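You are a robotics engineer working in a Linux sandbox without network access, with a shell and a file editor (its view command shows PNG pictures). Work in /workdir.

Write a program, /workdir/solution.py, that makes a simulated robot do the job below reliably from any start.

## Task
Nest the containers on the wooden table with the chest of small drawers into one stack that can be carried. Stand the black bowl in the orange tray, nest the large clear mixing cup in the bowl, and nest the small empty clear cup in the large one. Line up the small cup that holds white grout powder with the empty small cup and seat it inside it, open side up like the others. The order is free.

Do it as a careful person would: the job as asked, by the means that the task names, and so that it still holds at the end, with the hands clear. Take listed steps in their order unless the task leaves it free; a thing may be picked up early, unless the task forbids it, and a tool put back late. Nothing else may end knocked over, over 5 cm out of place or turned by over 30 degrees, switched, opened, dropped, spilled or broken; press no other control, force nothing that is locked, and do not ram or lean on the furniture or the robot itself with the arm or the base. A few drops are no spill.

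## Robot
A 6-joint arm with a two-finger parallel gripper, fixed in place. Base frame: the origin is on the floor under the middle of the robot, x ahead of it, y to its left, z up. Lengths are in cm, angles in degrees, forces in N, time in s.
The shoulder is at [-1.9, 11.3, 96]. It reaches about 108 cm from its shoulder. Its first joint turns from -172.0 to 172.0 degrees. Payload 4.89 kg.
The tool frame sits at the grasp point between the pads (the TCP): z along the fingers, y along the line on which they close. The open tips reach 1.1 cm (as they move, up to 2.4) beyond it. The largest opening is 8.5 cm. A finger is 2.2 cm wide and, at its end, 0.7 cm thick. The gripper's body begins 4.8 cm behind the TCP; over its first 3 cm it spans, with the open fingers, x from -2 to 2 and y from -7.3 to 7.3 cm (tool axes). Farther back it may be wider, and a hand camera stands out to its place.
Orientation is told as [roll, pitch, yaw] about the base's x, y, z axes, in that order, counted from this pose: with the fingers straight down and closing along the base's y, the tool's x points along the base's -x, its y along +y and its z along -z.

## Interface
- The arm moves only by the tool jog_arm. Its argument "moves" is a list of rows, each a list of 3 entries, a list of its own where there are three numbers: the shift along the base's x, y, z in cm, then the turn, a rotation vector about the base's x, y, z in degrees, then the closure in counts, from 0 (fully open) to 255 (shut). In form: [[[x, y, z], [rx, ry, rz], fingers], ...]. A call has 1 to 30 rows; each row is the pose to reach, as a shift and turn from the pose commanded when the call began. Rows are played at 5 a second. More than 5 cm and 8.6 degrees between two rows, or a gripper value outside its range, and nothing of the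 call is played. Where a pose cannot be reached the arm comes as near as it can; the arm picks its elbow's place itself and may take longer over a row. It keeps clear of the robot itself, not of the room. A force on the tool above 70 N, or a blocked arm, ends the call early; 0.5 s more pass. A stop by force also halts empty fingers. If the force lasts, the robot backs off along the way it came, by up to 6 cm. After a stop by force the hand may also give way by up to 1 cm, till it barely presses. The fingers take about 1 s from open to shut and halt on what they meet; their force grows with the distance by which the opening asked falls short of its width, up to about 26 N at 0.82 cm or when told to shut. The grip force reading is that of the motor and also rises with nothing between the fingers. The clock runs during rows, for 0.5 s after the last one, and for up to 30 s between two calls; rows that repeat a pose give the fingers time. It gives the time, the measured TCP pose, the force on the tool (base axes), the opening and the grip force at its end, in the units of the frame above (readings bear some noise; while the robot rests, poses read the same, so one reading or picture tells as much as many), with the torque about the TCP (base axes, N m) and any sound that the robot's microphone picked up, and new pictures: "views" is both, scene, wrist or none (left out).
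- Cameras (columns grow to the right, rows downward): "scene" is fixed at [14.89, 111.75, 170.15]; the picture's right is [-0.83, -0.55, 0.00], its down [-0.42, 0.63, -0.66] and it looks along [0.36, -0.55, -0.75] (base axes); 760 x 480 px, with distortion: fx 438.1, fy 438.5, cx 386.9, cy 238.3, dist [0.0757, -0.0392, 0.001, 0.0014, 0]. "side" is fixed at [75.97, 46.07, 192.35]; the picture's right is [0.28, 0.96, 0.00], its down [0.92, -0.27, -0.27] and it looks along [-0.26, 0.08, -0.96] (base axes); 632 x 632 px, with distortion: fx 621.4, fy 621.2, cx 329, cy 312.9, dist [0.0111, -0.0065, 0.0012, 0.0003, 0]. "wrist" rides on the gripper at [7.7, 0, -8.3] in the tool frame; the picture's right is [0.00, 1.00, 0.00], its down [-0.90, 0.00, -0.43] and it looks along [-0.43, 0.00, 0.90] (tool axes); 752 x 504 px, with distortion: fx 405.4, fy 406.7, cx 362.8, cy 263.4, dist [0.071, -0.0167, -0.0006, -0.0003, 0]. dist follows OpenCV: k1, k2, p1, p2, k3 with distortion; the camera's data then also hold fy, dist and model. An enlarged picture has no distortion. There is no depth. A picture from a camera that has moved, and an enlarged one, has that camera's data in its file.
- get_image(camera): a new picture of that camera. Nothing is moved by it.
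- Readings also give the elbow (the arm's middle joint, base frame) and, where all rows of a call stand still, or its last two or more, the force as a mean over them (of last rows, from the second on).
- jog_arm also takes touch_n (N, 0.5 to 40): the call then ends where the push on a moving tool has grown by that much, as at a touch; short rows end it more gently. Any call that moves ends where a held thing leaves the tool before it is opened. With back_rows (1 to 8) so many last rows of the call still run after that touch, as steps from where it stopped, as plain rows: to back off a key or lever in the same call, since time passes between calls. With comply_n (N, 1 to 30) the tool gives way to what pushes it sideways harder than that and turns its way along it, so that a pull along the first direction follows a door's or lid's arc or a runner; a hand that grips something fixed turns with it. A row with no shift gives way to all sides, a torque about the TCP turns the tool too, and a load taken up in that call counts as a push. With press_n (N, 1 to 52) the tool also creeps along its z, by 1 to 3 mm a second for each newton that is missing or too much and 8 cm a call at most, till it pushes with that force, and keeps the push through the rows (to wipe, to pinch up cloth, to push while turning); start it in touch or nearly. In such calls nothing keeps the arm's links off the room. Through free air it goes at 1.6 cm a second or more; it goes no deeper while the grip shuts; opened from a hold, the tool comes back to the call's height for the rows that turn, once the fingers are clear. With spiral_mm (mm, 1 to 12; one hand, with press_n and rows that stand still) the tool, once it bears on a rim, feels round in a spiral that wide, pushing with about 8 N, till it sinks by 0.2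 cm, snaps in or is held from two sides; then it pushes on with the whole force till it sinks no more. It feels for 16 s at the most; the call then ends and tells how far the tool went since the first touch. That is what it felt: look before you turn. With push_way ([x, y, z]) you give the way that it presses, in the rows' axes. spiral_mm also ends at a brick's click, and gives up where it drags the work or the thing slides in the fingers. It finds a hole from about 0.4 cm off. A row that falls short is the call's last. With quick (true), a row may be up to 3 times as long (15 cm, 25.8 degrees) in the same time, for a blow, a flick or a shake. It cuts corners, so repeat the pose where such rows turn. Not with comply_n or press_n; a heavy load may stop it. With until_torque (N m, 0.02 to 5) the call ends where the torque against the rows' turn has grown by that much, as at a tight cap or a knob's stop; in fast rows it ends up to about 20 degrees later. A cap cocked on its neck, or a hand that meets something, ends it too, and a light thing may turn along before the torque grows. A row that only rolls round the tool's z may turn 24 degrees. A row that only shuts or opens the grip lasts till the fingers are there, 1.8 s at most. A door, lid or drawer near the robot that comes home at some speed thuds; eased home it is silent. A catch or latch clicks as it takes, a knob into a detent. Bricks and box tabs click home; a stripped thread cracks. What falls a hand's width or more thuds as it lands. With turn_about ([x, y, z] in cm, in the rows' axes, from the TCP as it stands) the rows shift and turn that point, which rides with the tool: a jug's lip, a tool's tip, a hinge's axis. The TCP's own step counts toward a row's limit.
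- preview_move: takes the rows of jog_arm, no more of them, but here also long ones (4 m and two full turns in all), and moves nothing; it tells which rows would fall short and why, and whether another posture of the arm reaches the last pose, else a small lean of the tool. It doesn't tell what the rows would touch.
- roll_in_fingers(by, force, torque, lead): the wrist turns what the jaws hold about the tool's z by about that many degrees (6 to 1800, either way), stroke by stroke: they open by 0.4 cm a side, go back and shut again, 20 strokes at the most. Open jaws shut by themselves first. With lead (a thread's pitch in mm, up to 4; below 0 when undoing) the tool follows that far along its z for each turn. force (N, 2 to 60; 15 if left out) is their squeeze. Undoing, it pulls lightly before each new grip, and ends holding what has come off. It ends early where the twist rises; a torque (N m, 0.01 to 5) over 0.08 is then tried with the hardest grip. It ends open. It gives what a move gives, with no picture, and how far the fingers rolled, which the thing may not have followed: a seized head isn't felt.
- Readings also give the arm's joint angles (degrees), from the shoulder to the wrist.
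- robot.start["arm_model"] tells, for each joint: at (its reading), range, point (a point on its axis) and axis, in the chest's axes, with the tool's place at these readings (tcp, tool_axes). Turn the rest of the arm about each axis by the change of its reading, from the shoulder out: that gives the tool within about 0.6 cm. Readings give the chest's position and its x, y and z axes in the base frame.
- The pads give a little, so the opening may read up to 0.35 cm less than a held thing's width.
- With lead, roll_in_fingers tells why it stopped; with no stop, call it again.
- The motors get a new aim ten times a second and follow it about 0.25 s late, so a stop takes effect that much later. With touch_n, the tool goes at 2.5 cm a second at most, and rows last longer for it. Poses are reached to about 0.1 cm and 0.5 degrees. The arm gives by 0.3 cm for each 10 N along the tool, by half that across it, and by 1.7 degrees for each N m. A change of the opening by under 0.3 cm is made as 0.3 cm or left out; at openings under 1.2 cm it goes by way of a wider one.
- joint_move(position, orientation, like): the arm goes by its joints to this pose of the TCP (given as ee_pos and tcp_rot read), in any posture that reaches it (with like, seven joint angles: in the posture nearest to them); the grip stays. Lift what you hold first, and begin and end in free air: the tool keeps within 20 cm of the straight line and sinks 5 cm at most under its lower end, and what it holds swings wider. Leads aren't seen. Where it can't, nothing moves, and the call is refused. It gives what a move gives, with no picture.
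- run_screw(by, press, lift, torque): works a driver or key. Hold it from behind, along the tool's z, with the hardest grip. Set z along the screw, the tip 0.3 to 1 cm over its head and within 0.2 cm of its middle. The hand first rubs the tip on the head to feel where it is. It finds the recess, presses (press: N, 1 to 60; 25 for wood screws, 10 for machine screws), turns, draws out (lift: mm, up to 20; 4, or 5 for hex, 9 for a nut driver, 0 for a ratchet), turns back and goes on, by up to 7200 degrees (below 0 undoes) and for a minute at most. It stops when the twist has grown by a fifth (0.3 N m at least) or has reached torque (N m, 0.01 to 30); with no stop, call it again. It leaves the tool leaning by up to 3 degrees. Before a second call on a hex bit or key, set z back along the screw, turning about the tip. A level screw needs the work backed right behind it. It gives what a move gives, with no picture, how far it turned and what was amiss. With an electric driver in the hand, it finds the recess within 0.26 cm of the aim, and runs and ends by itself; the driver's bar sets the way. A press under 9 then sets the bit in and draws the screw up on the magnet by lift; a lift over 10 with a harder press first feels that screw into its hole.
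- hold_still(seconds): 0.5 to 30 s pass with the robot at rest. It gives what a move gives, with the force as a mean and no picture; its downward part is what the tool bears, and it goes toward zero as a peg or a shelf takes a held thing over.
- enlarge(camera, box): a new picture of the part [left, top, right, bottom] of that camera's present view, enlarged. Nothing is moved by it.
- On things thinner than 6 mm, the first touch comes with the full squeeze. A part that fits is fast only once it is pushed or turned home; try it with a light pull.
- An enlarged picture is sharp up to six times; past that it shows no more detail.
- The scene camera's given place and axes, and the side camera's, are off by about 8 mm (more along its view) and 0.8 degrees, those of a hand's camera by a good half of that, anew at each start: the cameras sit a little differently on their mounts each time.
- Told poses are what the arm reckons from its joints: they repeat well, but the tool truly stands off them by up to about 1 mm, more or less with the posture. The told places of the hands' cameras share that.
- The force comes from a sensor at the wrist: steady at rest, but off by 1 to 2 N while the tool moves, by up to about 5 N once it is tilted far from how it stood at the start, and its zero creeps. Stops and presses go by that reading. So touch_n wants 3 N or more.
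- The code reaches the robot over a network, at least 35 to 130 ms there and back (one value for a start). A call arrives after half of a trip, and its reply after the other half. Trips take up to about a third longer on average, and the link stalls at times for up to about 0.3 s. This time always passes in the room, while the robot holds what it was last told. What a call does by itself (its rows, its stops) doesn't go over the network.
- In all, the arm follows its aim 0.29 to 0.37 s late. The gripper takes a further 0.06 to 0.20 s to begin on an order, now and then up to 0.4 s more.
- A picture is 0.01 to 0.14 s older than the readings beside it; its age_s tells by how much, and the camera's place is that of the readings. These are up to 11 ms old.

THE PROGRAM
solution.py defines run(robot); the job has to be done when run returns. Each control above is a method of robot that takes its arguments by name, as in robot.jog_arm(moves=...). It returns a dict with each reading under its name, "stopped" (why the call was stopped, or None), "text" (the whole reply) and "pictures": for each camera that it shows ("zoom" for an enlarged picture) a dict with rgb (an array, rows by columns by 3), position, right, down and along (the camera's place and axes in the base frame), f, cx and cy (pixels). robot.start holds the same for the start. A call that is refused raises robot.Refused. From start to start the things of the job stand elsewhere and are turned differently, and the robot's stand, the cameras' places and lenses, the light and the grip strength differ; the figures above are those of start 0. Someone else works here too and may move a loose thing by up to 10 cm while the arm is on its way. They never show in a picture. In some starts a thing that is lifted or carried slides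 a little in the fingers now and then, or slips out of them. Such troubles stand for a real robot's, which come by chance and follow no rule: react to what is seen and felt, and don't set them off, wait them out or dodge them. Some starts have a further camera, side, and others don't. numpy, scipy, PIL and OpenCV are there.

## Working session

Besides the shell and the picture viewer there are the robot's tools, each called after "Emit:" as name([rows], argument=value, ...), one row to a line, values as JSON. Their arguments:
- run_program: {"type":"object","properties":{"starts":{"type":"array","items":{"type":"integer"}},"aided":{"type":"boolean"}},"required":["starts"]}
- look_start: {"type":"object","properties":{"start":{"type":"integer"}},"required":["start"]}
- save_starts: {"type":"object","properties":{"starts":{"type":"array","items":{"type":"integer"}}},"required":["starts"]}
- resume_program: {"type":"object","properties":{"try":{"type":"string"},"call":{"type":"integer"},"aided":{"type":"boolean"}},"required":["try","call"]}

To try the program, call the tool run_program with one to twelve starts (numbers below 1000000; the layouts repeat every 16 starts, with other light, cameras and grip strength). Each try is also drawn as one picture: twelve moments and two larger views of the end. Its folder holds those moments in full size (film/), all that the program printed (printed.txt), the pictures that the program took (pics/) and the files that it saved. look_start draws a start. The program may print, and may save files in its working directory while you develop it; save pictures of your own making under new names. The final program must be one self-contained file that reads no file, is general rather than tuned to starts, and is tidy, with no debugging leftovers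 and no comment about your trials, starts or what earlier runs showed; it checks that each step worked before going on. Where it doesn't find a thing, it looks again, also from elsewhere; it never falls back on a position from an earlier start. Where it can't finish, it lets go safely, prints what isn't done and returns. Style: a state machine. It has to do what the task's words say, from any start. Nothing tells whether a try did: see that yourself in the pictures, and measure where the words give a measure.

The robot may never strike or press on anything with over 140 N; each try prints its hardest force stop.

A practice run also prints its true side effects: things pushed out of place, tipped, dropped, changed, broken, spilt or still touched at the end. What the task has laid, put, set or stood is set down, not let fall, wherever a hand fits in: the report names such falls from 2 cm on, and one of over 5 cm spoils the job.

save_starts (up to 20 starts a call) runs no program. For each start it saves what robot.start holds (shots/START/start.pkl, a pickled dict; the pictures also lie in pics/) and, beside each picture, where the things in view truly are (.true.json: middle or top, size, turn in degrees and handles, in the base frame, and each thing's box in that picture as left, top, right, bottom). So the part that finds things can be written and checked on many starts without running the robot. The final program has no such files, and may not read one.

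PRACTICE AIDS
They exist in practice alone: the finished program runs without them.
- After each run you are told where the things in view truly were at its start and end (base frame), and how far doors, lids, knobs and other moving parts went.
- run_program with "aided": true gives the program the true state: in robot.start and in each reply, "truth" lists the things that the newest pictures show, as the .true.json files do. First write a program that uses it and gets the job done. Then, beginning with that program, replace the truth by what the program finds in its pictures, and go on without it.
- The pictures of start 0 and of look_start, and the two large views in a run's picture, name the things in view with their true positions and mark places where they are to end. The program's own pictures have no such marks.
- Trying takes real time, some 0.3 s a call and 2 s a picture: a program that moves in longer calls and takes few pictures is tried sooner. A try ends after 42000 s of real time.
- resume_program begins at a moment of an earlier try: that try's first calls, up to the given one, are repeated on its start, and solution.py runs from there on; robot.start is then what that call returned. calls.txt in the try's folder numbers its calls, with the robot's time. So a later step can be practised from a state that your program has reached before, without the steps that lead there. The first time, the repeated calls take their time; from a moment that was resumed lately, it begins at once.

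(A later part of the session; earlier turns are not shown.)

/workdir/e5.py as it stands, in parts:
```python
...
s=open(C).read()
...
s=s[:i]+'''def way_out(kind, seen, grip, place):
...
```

Emit:
run_program(starts=[20012,31021,42030,53039,64044,75053,86062,97071,108080,219089,330098,441107])

```text
start 20012: the program ran to its end; ended at 266 s after 139 calls; force stops 0; side effects: none; picture: runs/033_start20012/film.png
truly, at the start (base frame, cm): grout bowl middle [53.5, 64.2, 91.8], turned -68.0 degrees; empty hardware tray middle [36.4, 80.7, 89.2], turned -29.0 degrees; mixing cup middle [63.8, 51.1, 93.0], turned -45.0 degrees; empty paint cup middle [75.1, 44.9, 92.0], turned -110.0 degrees; cup of grout powder middle [80.1, 35.9, 92.0], turned -45.0 degrees
truly, at the end (base frame, cm): grout bowl middle [36.3, 80.7, 92.2], turned -49.0 degrees; empty hardware tray middle [36.4, 80.7, 89.2], turned -29.0 degrees; mixing cup middle [36.1, 80.8, 93.8], turned -19.0 degrees; empty paint cup middle [36.7, 81.0, 93.2], turned -81.0 degrees; cup of grout powder middle [36.7, 81.0, 97.5], turned -3.0 degrees
truly, parts that move: yellow nuts drawer slides from 0 (shut) to 160 (open) mm: 0 at the start, 0 to 0 on the way, 0 at the end; old hardware drawer slides from 0 (shut) to 160 (open) mm: 0 at the start, 0 to 0 on the way, 0 at the end; tees drawer slides from 0 (shut) to 160 (open) mm: 0 at the start, 0 to 0 on the way, 0 at the end; elbows drawer slides from 0 (shut) to 160 (open) mm: 0 at the start, 0 to 0 on the way, 0 at the end; catches drawer slides from 0 (shut) to 160 (open) mm: 0 at the start, 0 to 0 on the way, 0 at the end; nickel hinges drawer slides from 0 (shut) to 160 (open) mm: 0 at the start, 0 to 0 on the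 way, 0 at the end; braces drawer slides from 0 (shut) to 160 (open) mm: 0 at the start, 0 to 0 on the way, 0 at the end; red nuts drawer slides from 0 (shut) to 160 (open) mm: 0 at the start, 0 to 0 on the way, 0 at the end
grasp: the large cup has moved
Done: all containers are nested in one stack.

start 31021: the program ran to its end; ended at 326 s after 170 calls; force stops 0; side effects: none; picture: runs/033_start31021/film.png
truly, at the start (base frame, cm): grout bowl middle [61.0, 70.9, 91.8], turned -172.0 degrees; empty hardware tray middle [37.7, 84.2, 89.2], turned 177.0 degrees; mixing cup middle [71.6, 58.0, 93.0], turned 46.0 degrees; empty paint cup middle [78.1, 48.5, 92.0], turned -113.0 degrees; cup of grout powder middle [83.6, 39.4, 92.0], turned -45.0 degrees
truly, at the end (base frame, cm): grout bowl middle [37.8, 84.2, 92.2], turned -153.0 degrees; empty hardware tray middle [37.7, 84.2, 89.2], turned 177.0 degrees; mixing cup middle [37.9, 84.3, 93.8], turned 71.0 degrees; empty paint cup middle [38.6, 84.3, 93.2], turned -83.0 degrees; cup of grout powder middle [38.5, 84.3, 97.5], turned -4.0 degrees
truly, parts that move: old hardware drawer slides from 0 (shut) to 160 (open) mm: 0 at the start, 0 to 0 on the way, 0 at the end; yellow nuts drawer slides from 0 (shut) to 160 (open) mm: 0 at the start, 0 to 0 on the way, 0 at the end; tees drawer slides from 0 (shut) to 160 (open) mm: 0 at the start, 0 to 0 on the way, 0 at the end; elbows drawer slides from 0 (shut) to 160 (open) mm: 0 at the start, 0 to 0 on the way, 0 at the end; braces drawer slides from 0 (shut) to 160 (open) mm: 0 at the start, 0 to 0 on the way, 0 at the end; dowels drawer slides from 0 (shut) to 160 (open) mm: 0 at the start, 0 to 0 on the way, 0 at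 the end; red nuts drawer slides from 0 (shut) to 160 (open) mm: 0 at the start, 0 to 0 on the way, 0 at the end; crimp rings drawer slides from 0 (shut) to 160 (open) mm: 0 at the start, 0 to 0 on the way, 0 at the end
carry: the large cup has slid in the fingers
carry: a move was stopped (stopped in row 15: the held thing left the tool; the commanded pose is now the measured one)
Done: all containers are nested in one stack.

start 42030: the program ran to its end; ended at 271 s after 139 calls; force stops 0; side effects: none; picture: runs/033_start42030/film.png
truly, at the start (base frame, cm): grout bowl middle [60.2, 70.4, 91.8], turned -120.0 degrees; empty hardware tray middle [42.4, 84.0, 89.2], turned 176.0 degrees; mixing cup middle [67.4, 54.7, 93.0], turned -45.0 degrees; empty paint cup middle [81.2, 50.6, 92.0], turned 138.0 degrees; cup of grout powder middle [83.6, 39.4, 92.0], turned -45.0 degrees
truly, at the end (base frame, cm): grout bowl middle [42.3, 84.2, 92.2], turned -102.0 degrees; empty hardware tray middle [42.4, 84.0, 89.2], turned 176.0 degrees; mixing cup middle [42.3, 84.3, 93.8], turned -21.0 degrees; empty paint cup middle [42.9, 84.2, 93.2], turned 171.0 degrees; cup of grout powder middle [42.8, 84.2, 97.5], turned -6.0 degrees
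truly, parts that move: old hardware drawer slides from 0 (shut) to 160 (open) mm: 0 at the start, 0 to 0 on the way, 0 at the end; tees drawer slides from 0 (shut) to 160 (open) mm: 0 at the start, 0 to 0 on the way, 0 at the end; yellow nuts drawer slides from 0 (shut) to 160 (open) mm: 0 at the start, 0 to 0 on the way, 0 at the end; braces drawer slides from 0 (shut) to 160 (open) mm: 0 at the start, 0 to 0 on the way, 0 at the end; red nuts drawer slides from 0 (shut) to 160 (open) mm: 0 at the start, 0 to 0 on the way, 0 at the end; brass hinges drawer slides from 0 (shut) to 160 (open) mm: 0 at the start, 0 to 0 on the way, 0 at the end; dowels drawer slides from 0 (shut) to 160 (open) mm: 0 at the start, 0 to 0 on the way, 0 at the end; crimp rings drawer slides from 0 (shut) to 160 (open) mm: 0 at the start, 0 to 0 on the way, 0 at the end
grasp: the small empty cup has moved
Done: all containers are nested in one stack.

start 53039: the program ran to its end; ended at 258 s after 128 calls; force stops 0; side effects: none; picture: runs/033_start53039/film.png
truly, at the start (base frame, cm): grout bowl middle [52.5, 62.5, 91.8], turned -45.0 degrees; empty hardware tray middle [38.1, 85.4, 89.2], turned -168.0 degrees; mixing cup middle [60.5, 49.1, 93.0], turned 58.0 degrees; empty paint cup middle [74.3, 46.6, 92.0], turned -135.0 degrees; cup of grout powder middle [80.1, 35.9, 92.0], turned -45.0 degrees
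truly, at the end (base frame, cm): grout bowl middle [38.1, 85.4, 92.2], turned -27.0 degrees; empty hardware tray middle [38.2, 85.4, 89.2], turned -168.0 degrees; mixing cup middle [38.3, 85.7, 93.8], turned 88.0 degrees; empty paint cup middle [37.9, 86.1, 93.2], turned -94.0 degrees; cup of grout powder middle [37.9, 86.1, 97.6], turned -2.0 degrees
truly, parts that move: yellow nuts drawer slides from 0 (shut) to 160 (open) mm: 0 at the start, 0 to 0 on the way, 0 at the end; old hardware drawer slides from 0 (shut) to 160 (open) mm: 0 at the start, 0 to 0 on the way, 0 at the end; elbows drawer slides from 0 (shut) to 160 (open) mm: 0 at the start, 0 to 0 on the way, 0 at the end; tees drawer slides from 0 (shut) to 160 (open) mm: 0 at the start, 0 to 0 on the way, 0 at the end; nickel hinges drawer slides from 0 (shut) to 160 (open) mm: 0 at the start, 0 to 0 on the way, 0 at the end; catches drawer slides from 0 (shut) to 160 (open) mm: 0 at the start, 0 to 0 on the way, 0 at the end; dowels drawer slides from 0 (shut) to 160 (open) mm: 0 at the start, 0 to 0 on the way, 0 at the end; braces drawer slides from 0 (shut) to 160 (open) mm: 0 at the start, 0 to 0 on the way, 0 at the end
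Done: all containers are nested in one stack.

start 64044: the program ran to its end; ended at 252 s after 128 calls; force stops 0; side effects: none; picture: runs/033_start64044/film.png
truly, at the start (base frame, cm): grout bowl middle [53.5, 64.2, 91.8], turned -68.0 degrees; empty hardware tray middle [36.4, 80.7, 89.2], turned -29.0 degrees; mixing cup middle [63.8, 51.1, 93.0], turned -45.0 degrees; empty paint cup middle [75.1, 44.9, 92.0], turned -110.0 degrees; cup of grout powder middle [80.1, 35.9, 92.0], turned -45.0 degrees
truly, at the end (base frame, cm): grout bowl middle [36.4, 80.7, 92.2], turned -49.0 degrees; empty hardware tray middle [36.4, 80.7, 89.2], turned -29.0 degrees; mixing cup middle [36.6, 80.8, 93.8], turned -15.0 degrees; empty paint cup middle [36.1, 81.1, 93.2], turned -69.0 degrees; cup of grout powder middle [36.1, 81.1, 97.5], turned -1.0 degrees
truly, parts that move: yellow nuts drawer slides from 0 (shut) to 160 (open) mm: 0 at the start, 0 to 0 on the way, 0 at the end; red nuts drawer slides from 0 (shut) to 160 (open) mm: 0 at the start, 0 to 0 on the way, 0 at the end; old hardware drawer slides from 0 (shut) to 160 (open) mm: 0 at the start, 0 to 0 on the way, 0 at the end; tees drawer slides from 0 (shut) to 160 (open) mm: 0 at the start, 0 to 0 on the way, 0 at the end; elbows drawer slides from 0 (shut) to 160 (open) mm: 0 at the start, 0 to 0 on the way, 0 at the end; catches drawer slides from 0 (shut) to 160 (open) mm: 0 at the start, 0 to 0 on the way, 0 at the end; nickel hinges drawer slides from 0 (shut) to 160 (open) mm: 0 at the start, 0 to 0 on the way, 0 at the end; braces drawer slides from 0 (shut) to 160 (open) mm: 0 at the start, 0 to 0 on the way, 0 at the end
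Done: all containers are nested in one stack.

start 75053: the program ran to its end; ended at 268 s after 139 calls; force stops 0; side effects: none; picture: runs/033_start75053/film.png
truly, at the start (base frame, cm): grout bowl middle [61.0, 70.9, 91.8], turned -172.0 degrees; empty hardware tray middle [37.7, 84.2, 89.2], turned 177.0 degrees; mixing cup middle [71.6, 58.0, 93.0], turned 46.0 degrees; empty paint cup middle [78.1, 48.5, 92.0], turned -113.0 degrees; cup of grout powder middle [83.6, 39.4, 92.0], turned -45.0 degrees
truly, at the end (base frame, cm): grout bowl middle [37.6, 84.3, 92.2], turned -152.0 degrees; empty hardware tray middle [37.7, 84.2, 89.2], turned 177.0 degrees; mixing cup middle [37.7, 84.5, 93.8], turned 68.0 degrees; empty paint cup middle [38.2, 84.6, 93.2], turned -80.0 degrees; cup of grout powder middle [38.3, 84.6, 97.5], turned -4.0 degrees
truly, parts that move: old hardware drawer slides from 0 (shut) to 160 (open) mm: 0 at the start, 0 to 0 on the way, 0 at the end; yellow nuts drawer slides from 0 (shut) to 160 (open) mm: 0 at the start, 0 to 0 on the way, 0 at the end; tees drawer slides from 0 (shut) to 160 (open) mm: 0 at the start, 0 to 0 on the way, 0 at the end; elbows drawer slides from 0 (shut) to 160 (open) mm: 0 at the start, 0 to 0 on the way, 0 at the end; braces drawer slides from 0 (shut) to 160 (open) mm: 0 at the start, 0 to 0 on the way, 0 at the end; dowels drawer slides from 0 (shut) to 160 (open) mm: 0 at the start, 0 to 0 on the way, 0 at the end; red nuts drawer slides from 0 (shut) to 160 (open) mm: 0 at the start, 0 to 0 on the way, 0 at the end; crimp rings drawer slides from 0 (shut) to 160 (open) mm: 0 at the start, 0 to 0 on the way, 0 at the end
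grasp: the large cup has moved
Done: all containers are nested in one stack.

start 86062: the program ran to its end; ended at 319 s after 165 calls; force stops 0; side effects: none; picture: runs/033_start86062/film.png
truly, at the start (base frame, cm): grout bowl middle [60.2, 70.4, 91.8], turned -120.0 degrees; empty hardware tray middle [42.4, 84.0, 89.2], turned 176.0 degrees; mixing cup middle [67.4, 54.7, 93.0], turned -45.0 degrees; empty paint cup middle [81.2, 50.6, 92.0], turned 138.0 degrees; cup of grout powder middle [83.6, 39.4, 92.0], turned -45.0 degrees
truly, at the end (base frame, cm): grout bowl middle [42.3, 83.9, 92.2], turned -104.0 degrees; empty hardware tray middle [42.4, 84.0, 89.2], turned 176.0 degrees; mixing cup middle [42.1, 84.0, 93.8], turned -21.0 degrees; empty paint cup middle [42.8, 84.0, 93.2], turned -170.0 degrees; cup of grout powder middle [42.8, 84.0, 97.5], turned -8.0 degrees
truly, parts that move: old hardware drawer slides from 0 (shut) to 160 (open) mm: 0 at the start, 0 to 0 on the way, 0 at the end; tees drawer slides from 0 (shut) to 160 (open) mm: 0 at the start, 0 to 0 on the way, 0 at the end; yellow nuts drawer slides from 0 (shut) to 160 (open) mm: 0 at the start, 0 to 0 on the way, 0 at the end; braces drawer slides from 0 (shut) to 160 (open) mm: 0 at the start, 0 to 0 on the way, 0 at the end; red nuts drawer slides from 0 (shut) to 160 (open) mm: 0 at the start, 0 to 0 on the way, 0 at the end; brass hinges drawer slides from 0 (shut) to 160 (open) mm: 0 at the start, 0 to 0 on the way, 0 at the end; dowels drawer slides from 0 (shut) to 160 (open) mm: 0 at the start, 0 to 0 on the way, 0 at the end; crimp rings drawer slides from 0 (shut) to 160 (open) mm: 0 at the start, 0 to 0 on the way, 0 at the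 end
grasp: the small empty cup has moved
align: the small empty cup has slid in the fingers
Done: all containers are nested in one stack.

start 97071: the program ran to its end; ended at 288 s after 148 calls; force stops 0; side effects: none; picture: runs/033_start97071/film.png
truly, at the start (base frame, cm): grout bowl middle [52.5, 62.5, 91.8], turned -45.0 degrees; empty hardware tray middle [38.1, 85.4, 89.2], turned -168.0 degrees; mixing cup middle [60.5, 49.1, 93.0], turned 58.0 degrees; empty paint cup middle [74.3, 46.6, 92.0], turned -135.0 degrees; cup of grout powder middle [80.1, 35.9, 92.0], turned -45.0 degrees
truly, at the end (base frame, cm): grout bowl middle [38.0, 85.3, 92.2], turned -28.0 degrees; empty hardware tray middle [38.2, 85.4, 89.2], turned -168.0 degrees; mixing cup middle [37.7, 85.3, 93.8], turned 83.0 degrees; empty paint cup middle [38.3, 85.4, 93.2], turned -101.0 degrees; cup of grout powder middle [38.3, 85.4, 97.5], turned -6.0 degrees
truly, parts that move: yellow nuts drawer slides from 0 (shut) to 160 (open) mm: 0 at the start, 0 to 0 on the way, 0 at the end; old hardware drawer slides from 0 (shut) to 160 (open) mm: 0 at the start, 0 to 0 on the way, 0 at the end; tees drawer slides from 0 (shut) to 160 (open) mm: 0 at the start, 0 to 0 on the way, 0 at the end; elbows drawer slides from 0 (shut) to 160 (open) mm: 0 at the start, 0 to 0 on the way, 0 at the end; catches drawer slides from 0 (shut) to 160 (open) mm: 0 at the start, 0 to 0 on the way, 0 at the end; nickel hinges drawer slides from 0 (shut) to 160 (open) mm: 0 at the start, 0 to 0 on the way, 0 at the end; braces drawer slides from 0 (shut) to 160 (open) mm: 0 at the start, 0 to 0 on the way, 0 at the end; dowels drawer slides from 0 (shut) to 160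 (open) mm: 0 at the start, 0 to 0 on the way, 0 at the end
carry: the cup of powder has slid in the fingers
Done: all containers are nested in one stack.

start 108080: the program ran to its end; ended at 252 s after 128 calls; force stops 0; side effects: none; picture: runs/033_start108080/film.png
truly, at the start (base frame, cm): grout bowl middle [57.7, 72.7, 91.8], turned 138.0 degrees; empty hardware tray middle [41.4, 88.2, 89.2], turned 178.0 degrees; mixing cup middle [64.4, 59.0, 93.0], turned 45.0 degrees; empty paint cup middle [70.5, 48.0, 92.0], turned 76.0 degrees; cup of grout powder middle [80.1, 42.9, 92.0], turned -45.0 degrees
truly, at the end (base frame, cm): grout bowl middle [41.4, 88.3, 92.2], turned 154.0 degrees; empty hardware tray middle [41.5, 88.2, 89.2], turned 178.0 degrees; mixing cup middle [41.4, 88.8, 93.8], turned 70.0 degrees; empty paint cup middle [41.8, 89.0, 93.2], turned 116.0 degrees; cup of grout powder middle [41.7, 89.0, 97.5], turned -7.0 degrees
truly, parts that move: old hardware drawer slides from 0 (shut) to 160 (open) mm: 0 at the start, 0 to 0 on the way, 0 at the end; tees drawer slides from 0 (shut) to 160 (open) mm: 0 at the start, 0 to 0 on the way, 0 at the end; braces drawer slides from 0 (shut) to 160 (open) mm: 0 at the start, 0 to 0 on the way, 0 at the end; red nuts drawer slides from 0 (shut) to 160 (open) mm: 0 at the start, 0 to 0 on the way, 0 at the end; brass hinges drawer slides from 0 (shut) to 160 (open) mm: 0 at the start, 0 to 0 on the way, 0 at the end; dowels drawer slides from 0 (shut) to 160 (open) mm: 0 at the start, 0 to 0 on the way, 0 at the end; crimp rings drawer slides from 0 (shut) to 160 (open) mm: 0 at the start, 0 to 0 on the way, 0 at the end; black hinges drawer slides from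 0 (shut) to 160 (open) mm: 0 at the start, 0 to 0 on the way, 0 at the end
Done: all containers are nested in one stack.

start 219089: the program ran to its end; ended at 271 s after 137 calls; force stops 0; side effects: none; picture: runs/033_start219089/film.png
truly, at the start (base frame, cm): grout bowl middle [47.7, 74.7, 91.8], turned -64.0 degrees; empty hardware tray middle [37.7, 92.1, 89.2], turned -43.0 degrees; mixing cup middle [65.3, 59.8, 93.0], turned -75.0 degrees; empty paint cup middle [72.3, 49.7, 92.0], turned -45.0 degrees; cup of grout powder middle [80.1, 42.9, 92.0], turned -45.0 degrees
truly, at the end (base frame, cm): grout bowl middle [37.6, 92.2, 92.2], turned -46.0 degrees; empty hardware tray middle [37.7, 92.1, 89.2], turned -42.0 degrees; mixing cup middle [37.5, 92.2, 93.8], turned -51.0 degrees; empty paint cup middle [38.2, 92.4, 93.2], turned 2.0 degrees; cup of grout powder middle [38.2, 92.4, 97.5], turned -4.0 degrees
truly, parts that move: old hardware drawer slides from 0 (shut) to 160 (open) mm: 0 at the start, 0 to 0 on the way, 0 at the end; tees drawer slides from 0 (shut) to 160 (open) mm: 0 at the start, 0 to 0 on the way, 0 at the end; yellow nuts drawer slides from 0 (shut) to 160 (open) mm: 0 at the start, 0 to 0 on the way, 0 at the end; braces drawer slides from 0 (shut) to 160 (open) mm: 0 at the start, 0 to 0 on the way, 0 at the end; dowels drawer slides from 0 (shut) to 160 (open) mm: 0 at the start, 0 to 0 on the way, 0 at the end; red nuts drawer slides from 0 (shut) to 160 (open) mm: 0 at the start, 0 to 0 on the way, 0 at the end; crimp rings drawer slides from 0 (shut) to 160 (open) mm: 0 at the start, 0 to 0 on the way, 0 at the end; brass hinges drawer slides from 0 (shut) to 160 (open) mm: 0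 at the start, 0 to 0 on the way, 0 at the end
grasp: the black bowl has moved
Done: all containers are nested in one stack.

start 330098: the program ran to its end; ended at 257 s after 137 calls; force stops 0; side effects: none; picture: runs/033_start330098/film.png
truly, at the start (base frame, cm): grout bowl middle [56.0, 66.0, 91.8], turned -45.0 degrees; empty hardware tray middle [36.1, 85.4, 89.2], turned -110.0 degrees; mixing cup middle [64.6, 53.8, 93.0], turned -123.0 degrees; empty paint cup middle [75.9, 46.2, 92.0], turned -45.0 degrees; cup of grout powder middle [83.6, 39.4, 92.0], turned -45.0 degrees
truly, at the end (base frame, cm): grout bowl middle [36.0, 85.4, 92.2], turned -35.0 degrees; empty hardware tray middle [36.1, 85.3, 89.2], turned -110.0 degrees; mixing cup middle [35.9, 85.6, 93.8], turned -97.0 degrees; empty paint cup middle [36.5, 85.6, 93.2], turned -9.0 degrees; cup of grout powder middle [36.5, 85.6, 97.5], turned -3.0 degrees
truly, parts that move: yellow nuts drawer slides from 0 (shut) to 160 (open) mm: 0 at the start, 0 to 0 on the way, 0 at the end; old hardware drawer slides from 0 (shut) to 160 (open) mm: 0 at the start, 0 to 0 on the way, 0 at the end; elbows drawer slides from 0 (shut) to 160 (open) mm: 0 at the start, 0 to 0 on the way, 0 at the end; tees drawer slides from 0 (shut) to 160 (open) mm: 0 at the start, 0 to 0 on the way, 0 at the end; dowels drawer slides from 0 (shut) to 160 (open) mm: 0 at the start, 0 to 0 on the way, 0 at the end; braces drawer slides from 0 (shut) to 160 (open) mm: 0 at the start, 0 to 0 on the way, 0 at the end; crimp rings drawer slides from 0 (shut) to 160 (open) mm: 0 at the start, 0 to 0 on the way, 0 at the end; red nuts drawer slides from 0 (shut) to 160 (open) mm: 0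 at the start, 0 to 0 on the way, 0 at the end
grasp: the black bowl has moved
Done: all containers are nested in one stack.

start 441107: the program ran to its end; ended at 360 s after 188 calls; force stops 0; side effects: none; picture: runs/033_start441107/film.png
truly, at the start (base frame, cm): grout bowl middle [49.0, 66.0, 91.8], turned -45.0 degrees; empty hardware tray middle [32.2, 84.8, 89.2], turned -110.0 degrees; mixing cup middle [61.9, 57.3, 93.0], turned 123.0 degrees; empty paint cup middle [65.6, 44.3, 92.0], turned -118.0 degrees; cup of grout powder middle [76.6, 39.4, 92.0], turned -45.0 degrees
truly, at the end (base frame, cm): grout bowl middle [32.0, 84.8, 92.2], turned -33.0 degrees; empty hardware tray middle [32.2, 84.8, 89.2], turned -110.0 degrees; mixing cup middle [32.0, 85.5, 93.8], turned 76.0 degrees; empty paint cup middle [32.0, 85.5, 93.2], turned -82.0 degrees; cup of grout powder middle [32.0, 85.5, 97.5], turned -1.0 degrees
truly, parts that move: yellow nuts drawer slides from 0 (shut) to 160 (open) mm: 0 at the start, 0 to 0 on the way, 0 at the end; old hardware drawer slides from 0 (shut) to 160 (open) mm: 0 at the start, 0 to 0 on the way, 0 at the end; tees drawer slides from 0 (shut) to 160 (open) mm: 0 at the start, 0 to 0 on the way, 0 at the end; elbows drawer slides from 0 (shut) to 160 (open) mm: 0 at the start, 0 to 0 on the way, 0 at the end; catches drawer slides from 0 (shut) to 160 (open) mm: 0 at the start, 0 to 0 on the way, 0 at the end; nickel hinges drawer slides from 0 (shut) to 160 (open) mm: 0 at the start, 0 to 0 on the way, 0 at the end; braces drawer slides from 0 (shut) to 160 (open) mm: 0 at the start, 0 to 0 on the way, 0 at the end; dowels drawer slides from 0 (shut) to 160 (open) mm: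 0 at the start, 0 to 0 on the way, 0 at the end
grasp: the black bowl has moved
carry: a move was stopped (stopped in row 6: the held thing left the tool; the commanded pose is now the measured one)
Done: all containers are nested in one stack.
```

```bash
cd /workdir && python3 - <<'EOF'
import glob,cv2,numpy as np
ims=[]
for d in sorted(glob.glob('runs/033_start*'),key=lambda s:int(s.split('start')[1])):
    f=sorted(glob.glob(d+'/pics/*wrist*.png'))[-2]
    im=cv2.imread(f)[20:420,170:570].copy(); cv2.putText(im,d.split('_')[1],(5,20),0,.6,(0,255,255),2); ims.append(cv2.resize(im,(300,300)))
cv2.imwrite('/tmp/ends.png',np.vstack([np.hstack(ims[i:i+4]) for i in (0,4,8)]))
EOF
cat runs/031_*/printed.txt runs/033_*/printed.txt | cut -c1-75 | sort | uniq -c
grep -l "has moved" runs/031_*/printed.txt runs/033_*/printed.txt | wc -l
for r in 031_start6245 031_start12491 033_start31021 033_start441107; do echo $r $(ls runs/$r/pics/*wrist*.png | wc -l); done; ls runs/033_start441107/pics | grep png | tr '\n' ' '; md5sum solution.py runs/033_start441107/solution.py
```

```text
     24 Done: all containers are nested in one stack.
      1 align: the small empty cup has slid in the fingers
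      1 carry: a move was stopped (stopped in row 10: the held thing left the tool;
      1 carry: a move was stopped (stopped in row 15: the held thing left the tool;
      2 carry: a move was stopped (stopped in row 6: the held thing left the tool; 
      1 carry: the cup of powder has slid in the fingers
      1 carry: the large cup has slid in the fingers
      3 grasp: the black bowl has moved
      4 grasp: the large cup has moved
      3 grasp: the small empty cup has moved
10
031_start6245 49
031_start12491 51
033_start31021 59
033_start441107 64
000_scene.png 000_side.png 000_wrist.png 003_side.png 004_scene.png 007_wrist.png 010_wrist.png 012_wrist.png 015_wrist.png 017_wrist.png 020_wrist.png 023_wrist.png 025_wrist.png 029_wrist.png 031_wrist.png 034_wrist.png 036_wrist.png 040_wrist.png 044_wrist.png 048_wrist.png 050_wrist.png 052_wrist.png 055_wrist.png 065_wrist.png 067_wrist.png 070_wrist.png 073_wrist.png 077_wrist.png 080_wrist.png 083_wrist.png 089_wrist.png 091_wrist.png 094_wrist.png 096_wrist.png 098_wrist.png 101_wrist.png 103_wrist.png 105_wrist.png 108_wrist.png 110_wrist.png 116_wrist.png 131_wrist.png 134_wrist.png 137_wrist.png 141_wrist.png 143_wrist.png 145_wrist.png 147_wrist.png 157_wrist.png 159_wrist.png 161_wrist.png 165_wrist.png 168_wrist.png 171_wrist.png 173_wrist.png 176_wrist.png 178_wrist.png 187_wrist.png 189_wrist.png 191_wrist.png 195_wrist.png 198_wrist.png 201_wrist.png 203_wrist.png 206_wrist.png 208_wrist.png 217_wrist.png 219_wrist.png 67a8d069f2df5846aa473d95ac93a095  solution.py
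67a8d069f2df5846aa473d95ac93a095  runs/033_start441107/solution.py
```

View /tmp/ends.png

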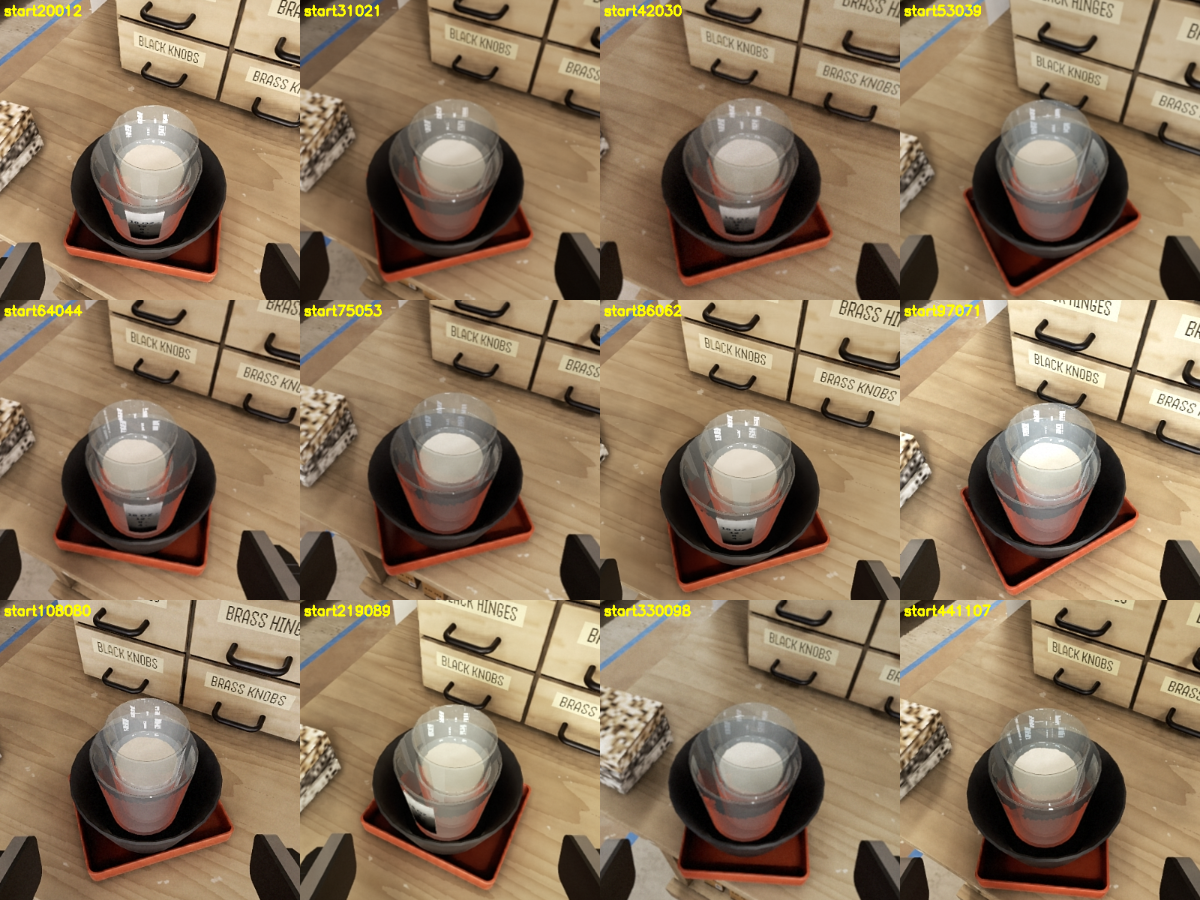

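```bash
cd /workdir && python3 - <<'EOF'
import glob,cv2,numpy as np,os
for r in ('031_start6245','031_start12491','033_start31021','033_start441107'):
    fs=sorted(glob.glob(f'runs/{r}/pics/*wrist*.png'))[8:]
    ims=[]
    for f in fs:
        im=cv2.resize(cv2.imread(f),(150,100),interpolation=cv2.INTER_AREA)
        if im.mean()<70: im=cv2.convertScaleAbs(im,alpha=2)
        cv2.putText(im,os.path.basename(f)[:3],(2,12),0,.4,(0,255,255),1); ims.append(im)
    while len(ims)%10: ims.append(np.zeros_like(ims[0]))
    cv2.imwrite(f'/tmp/{r}.png',np.vstack([np.hstack(ims[i:i+10]) for i in range(0,len(ims),10)]))
cv2.imwrite('/tmp/a.png',np.vstack([cv2.imread('/tmp/031_start6245.png'),cv2.imread('/tmp/031_start12491.png')]))
cv2.imwrite('/tmp/b.png',np.vstack([cv2.imread('/tmp/033_start31021.png'),cv2.imread('/tmp/033_start441107.png')]))
EOF
```

```text
(no output)
```

View /tmp/a.png

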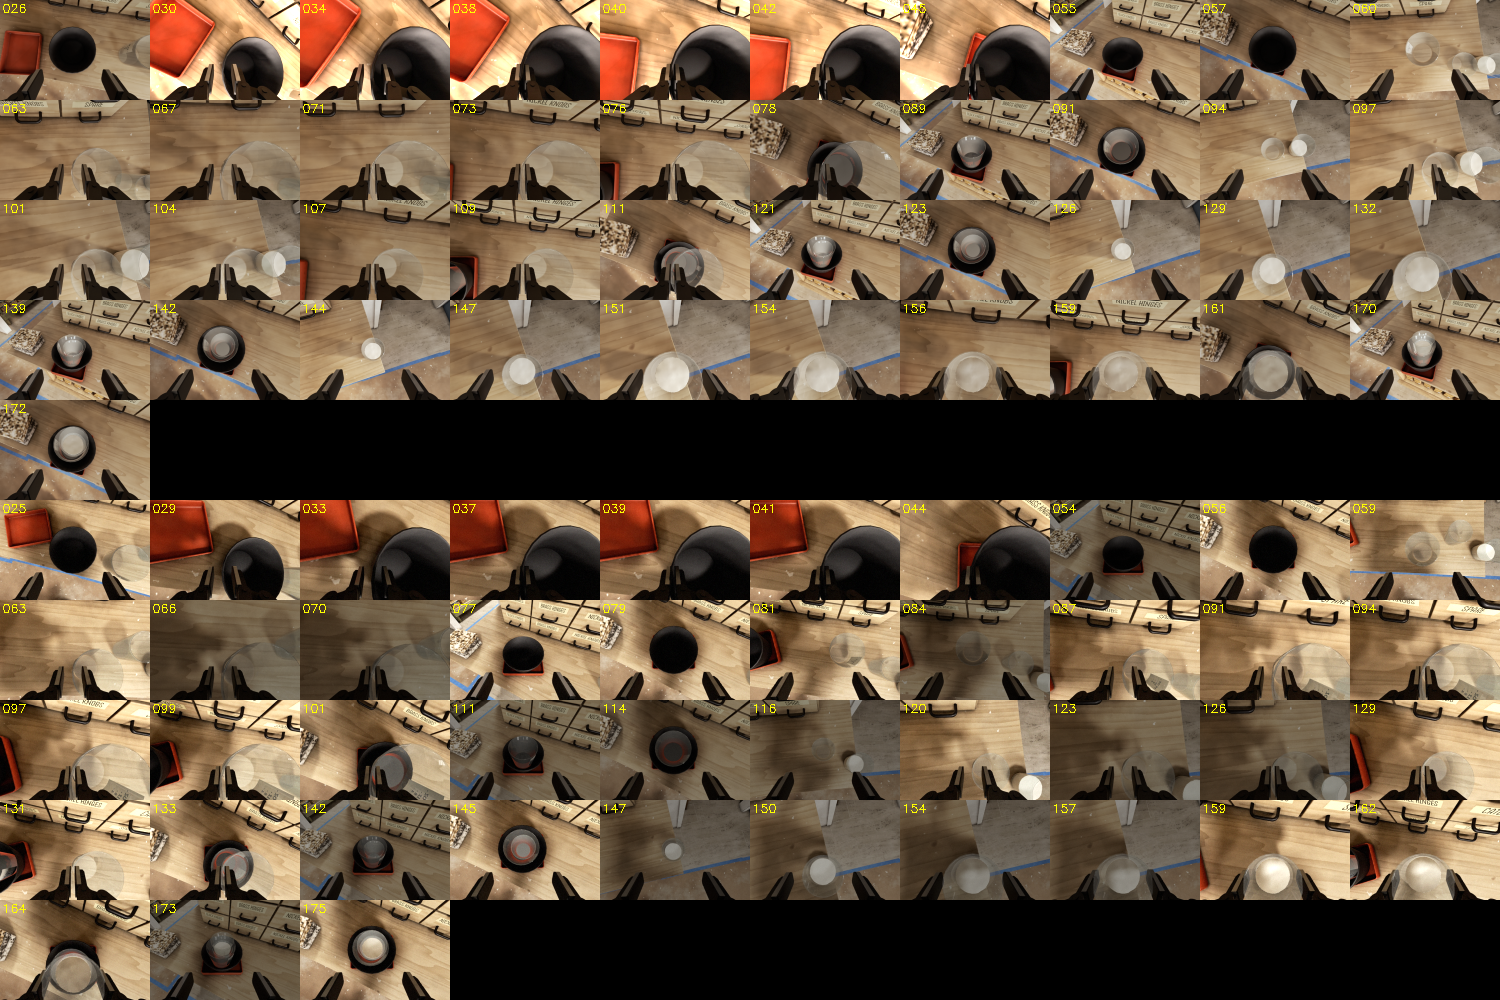

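View /tmp/b.png

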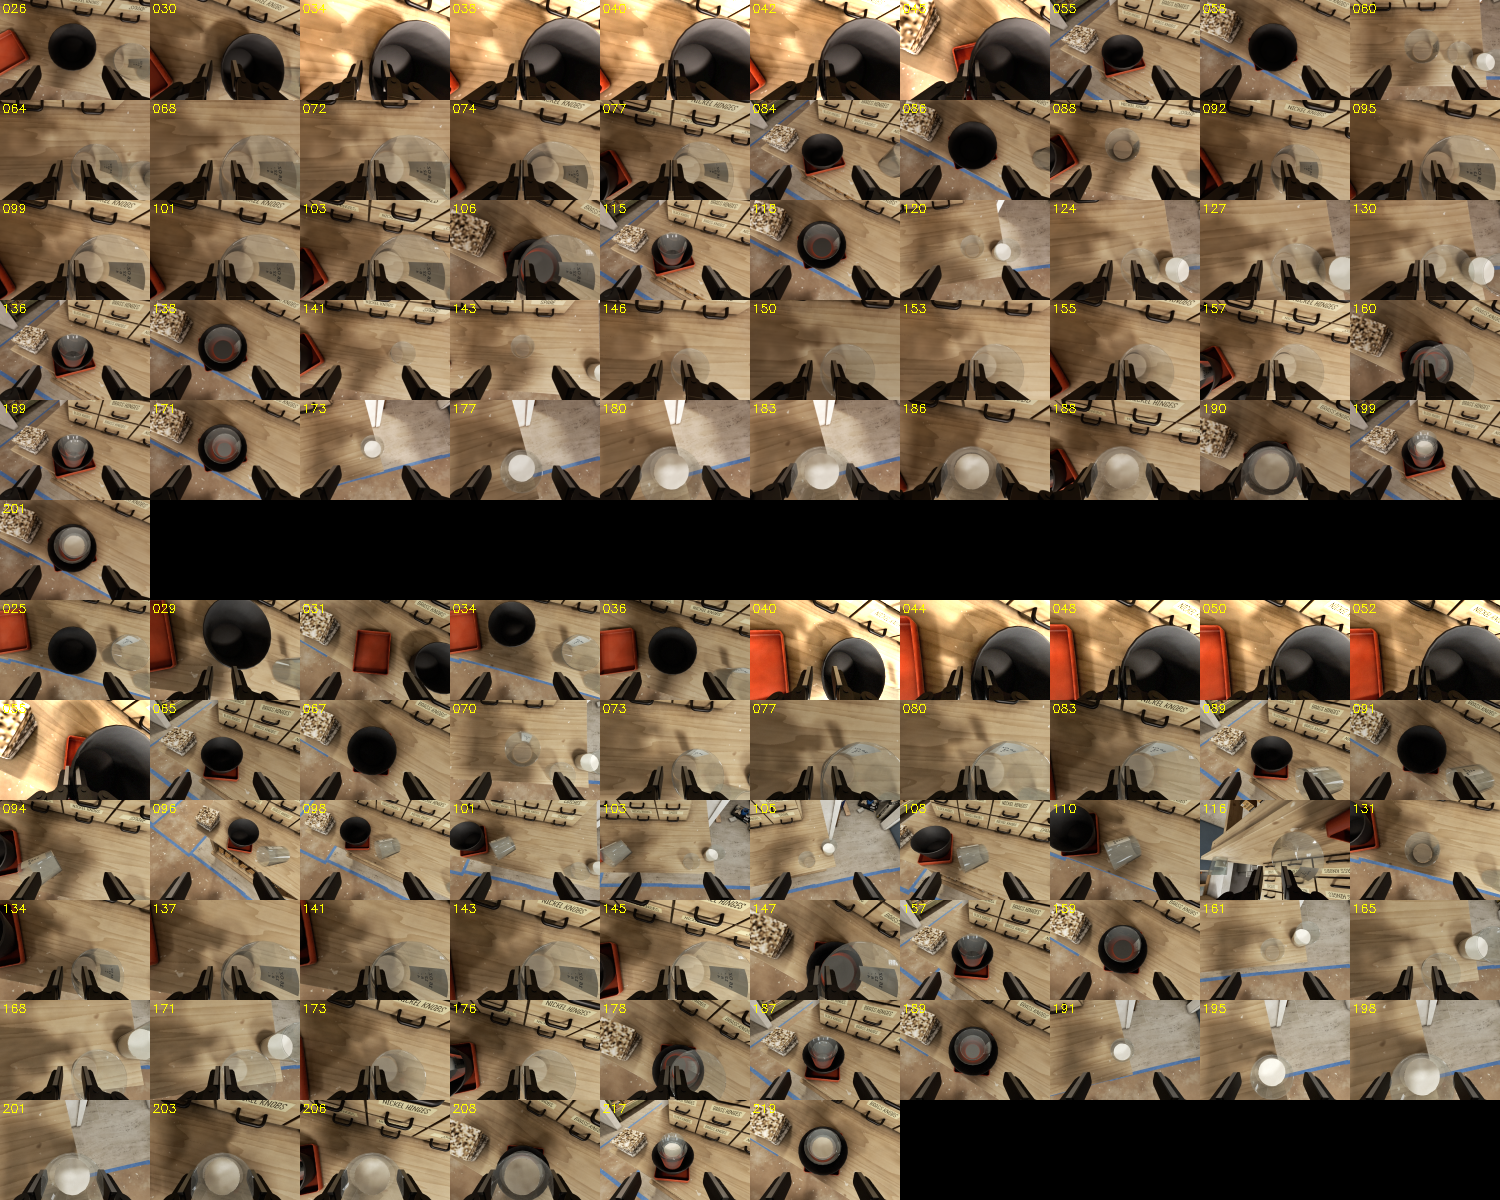

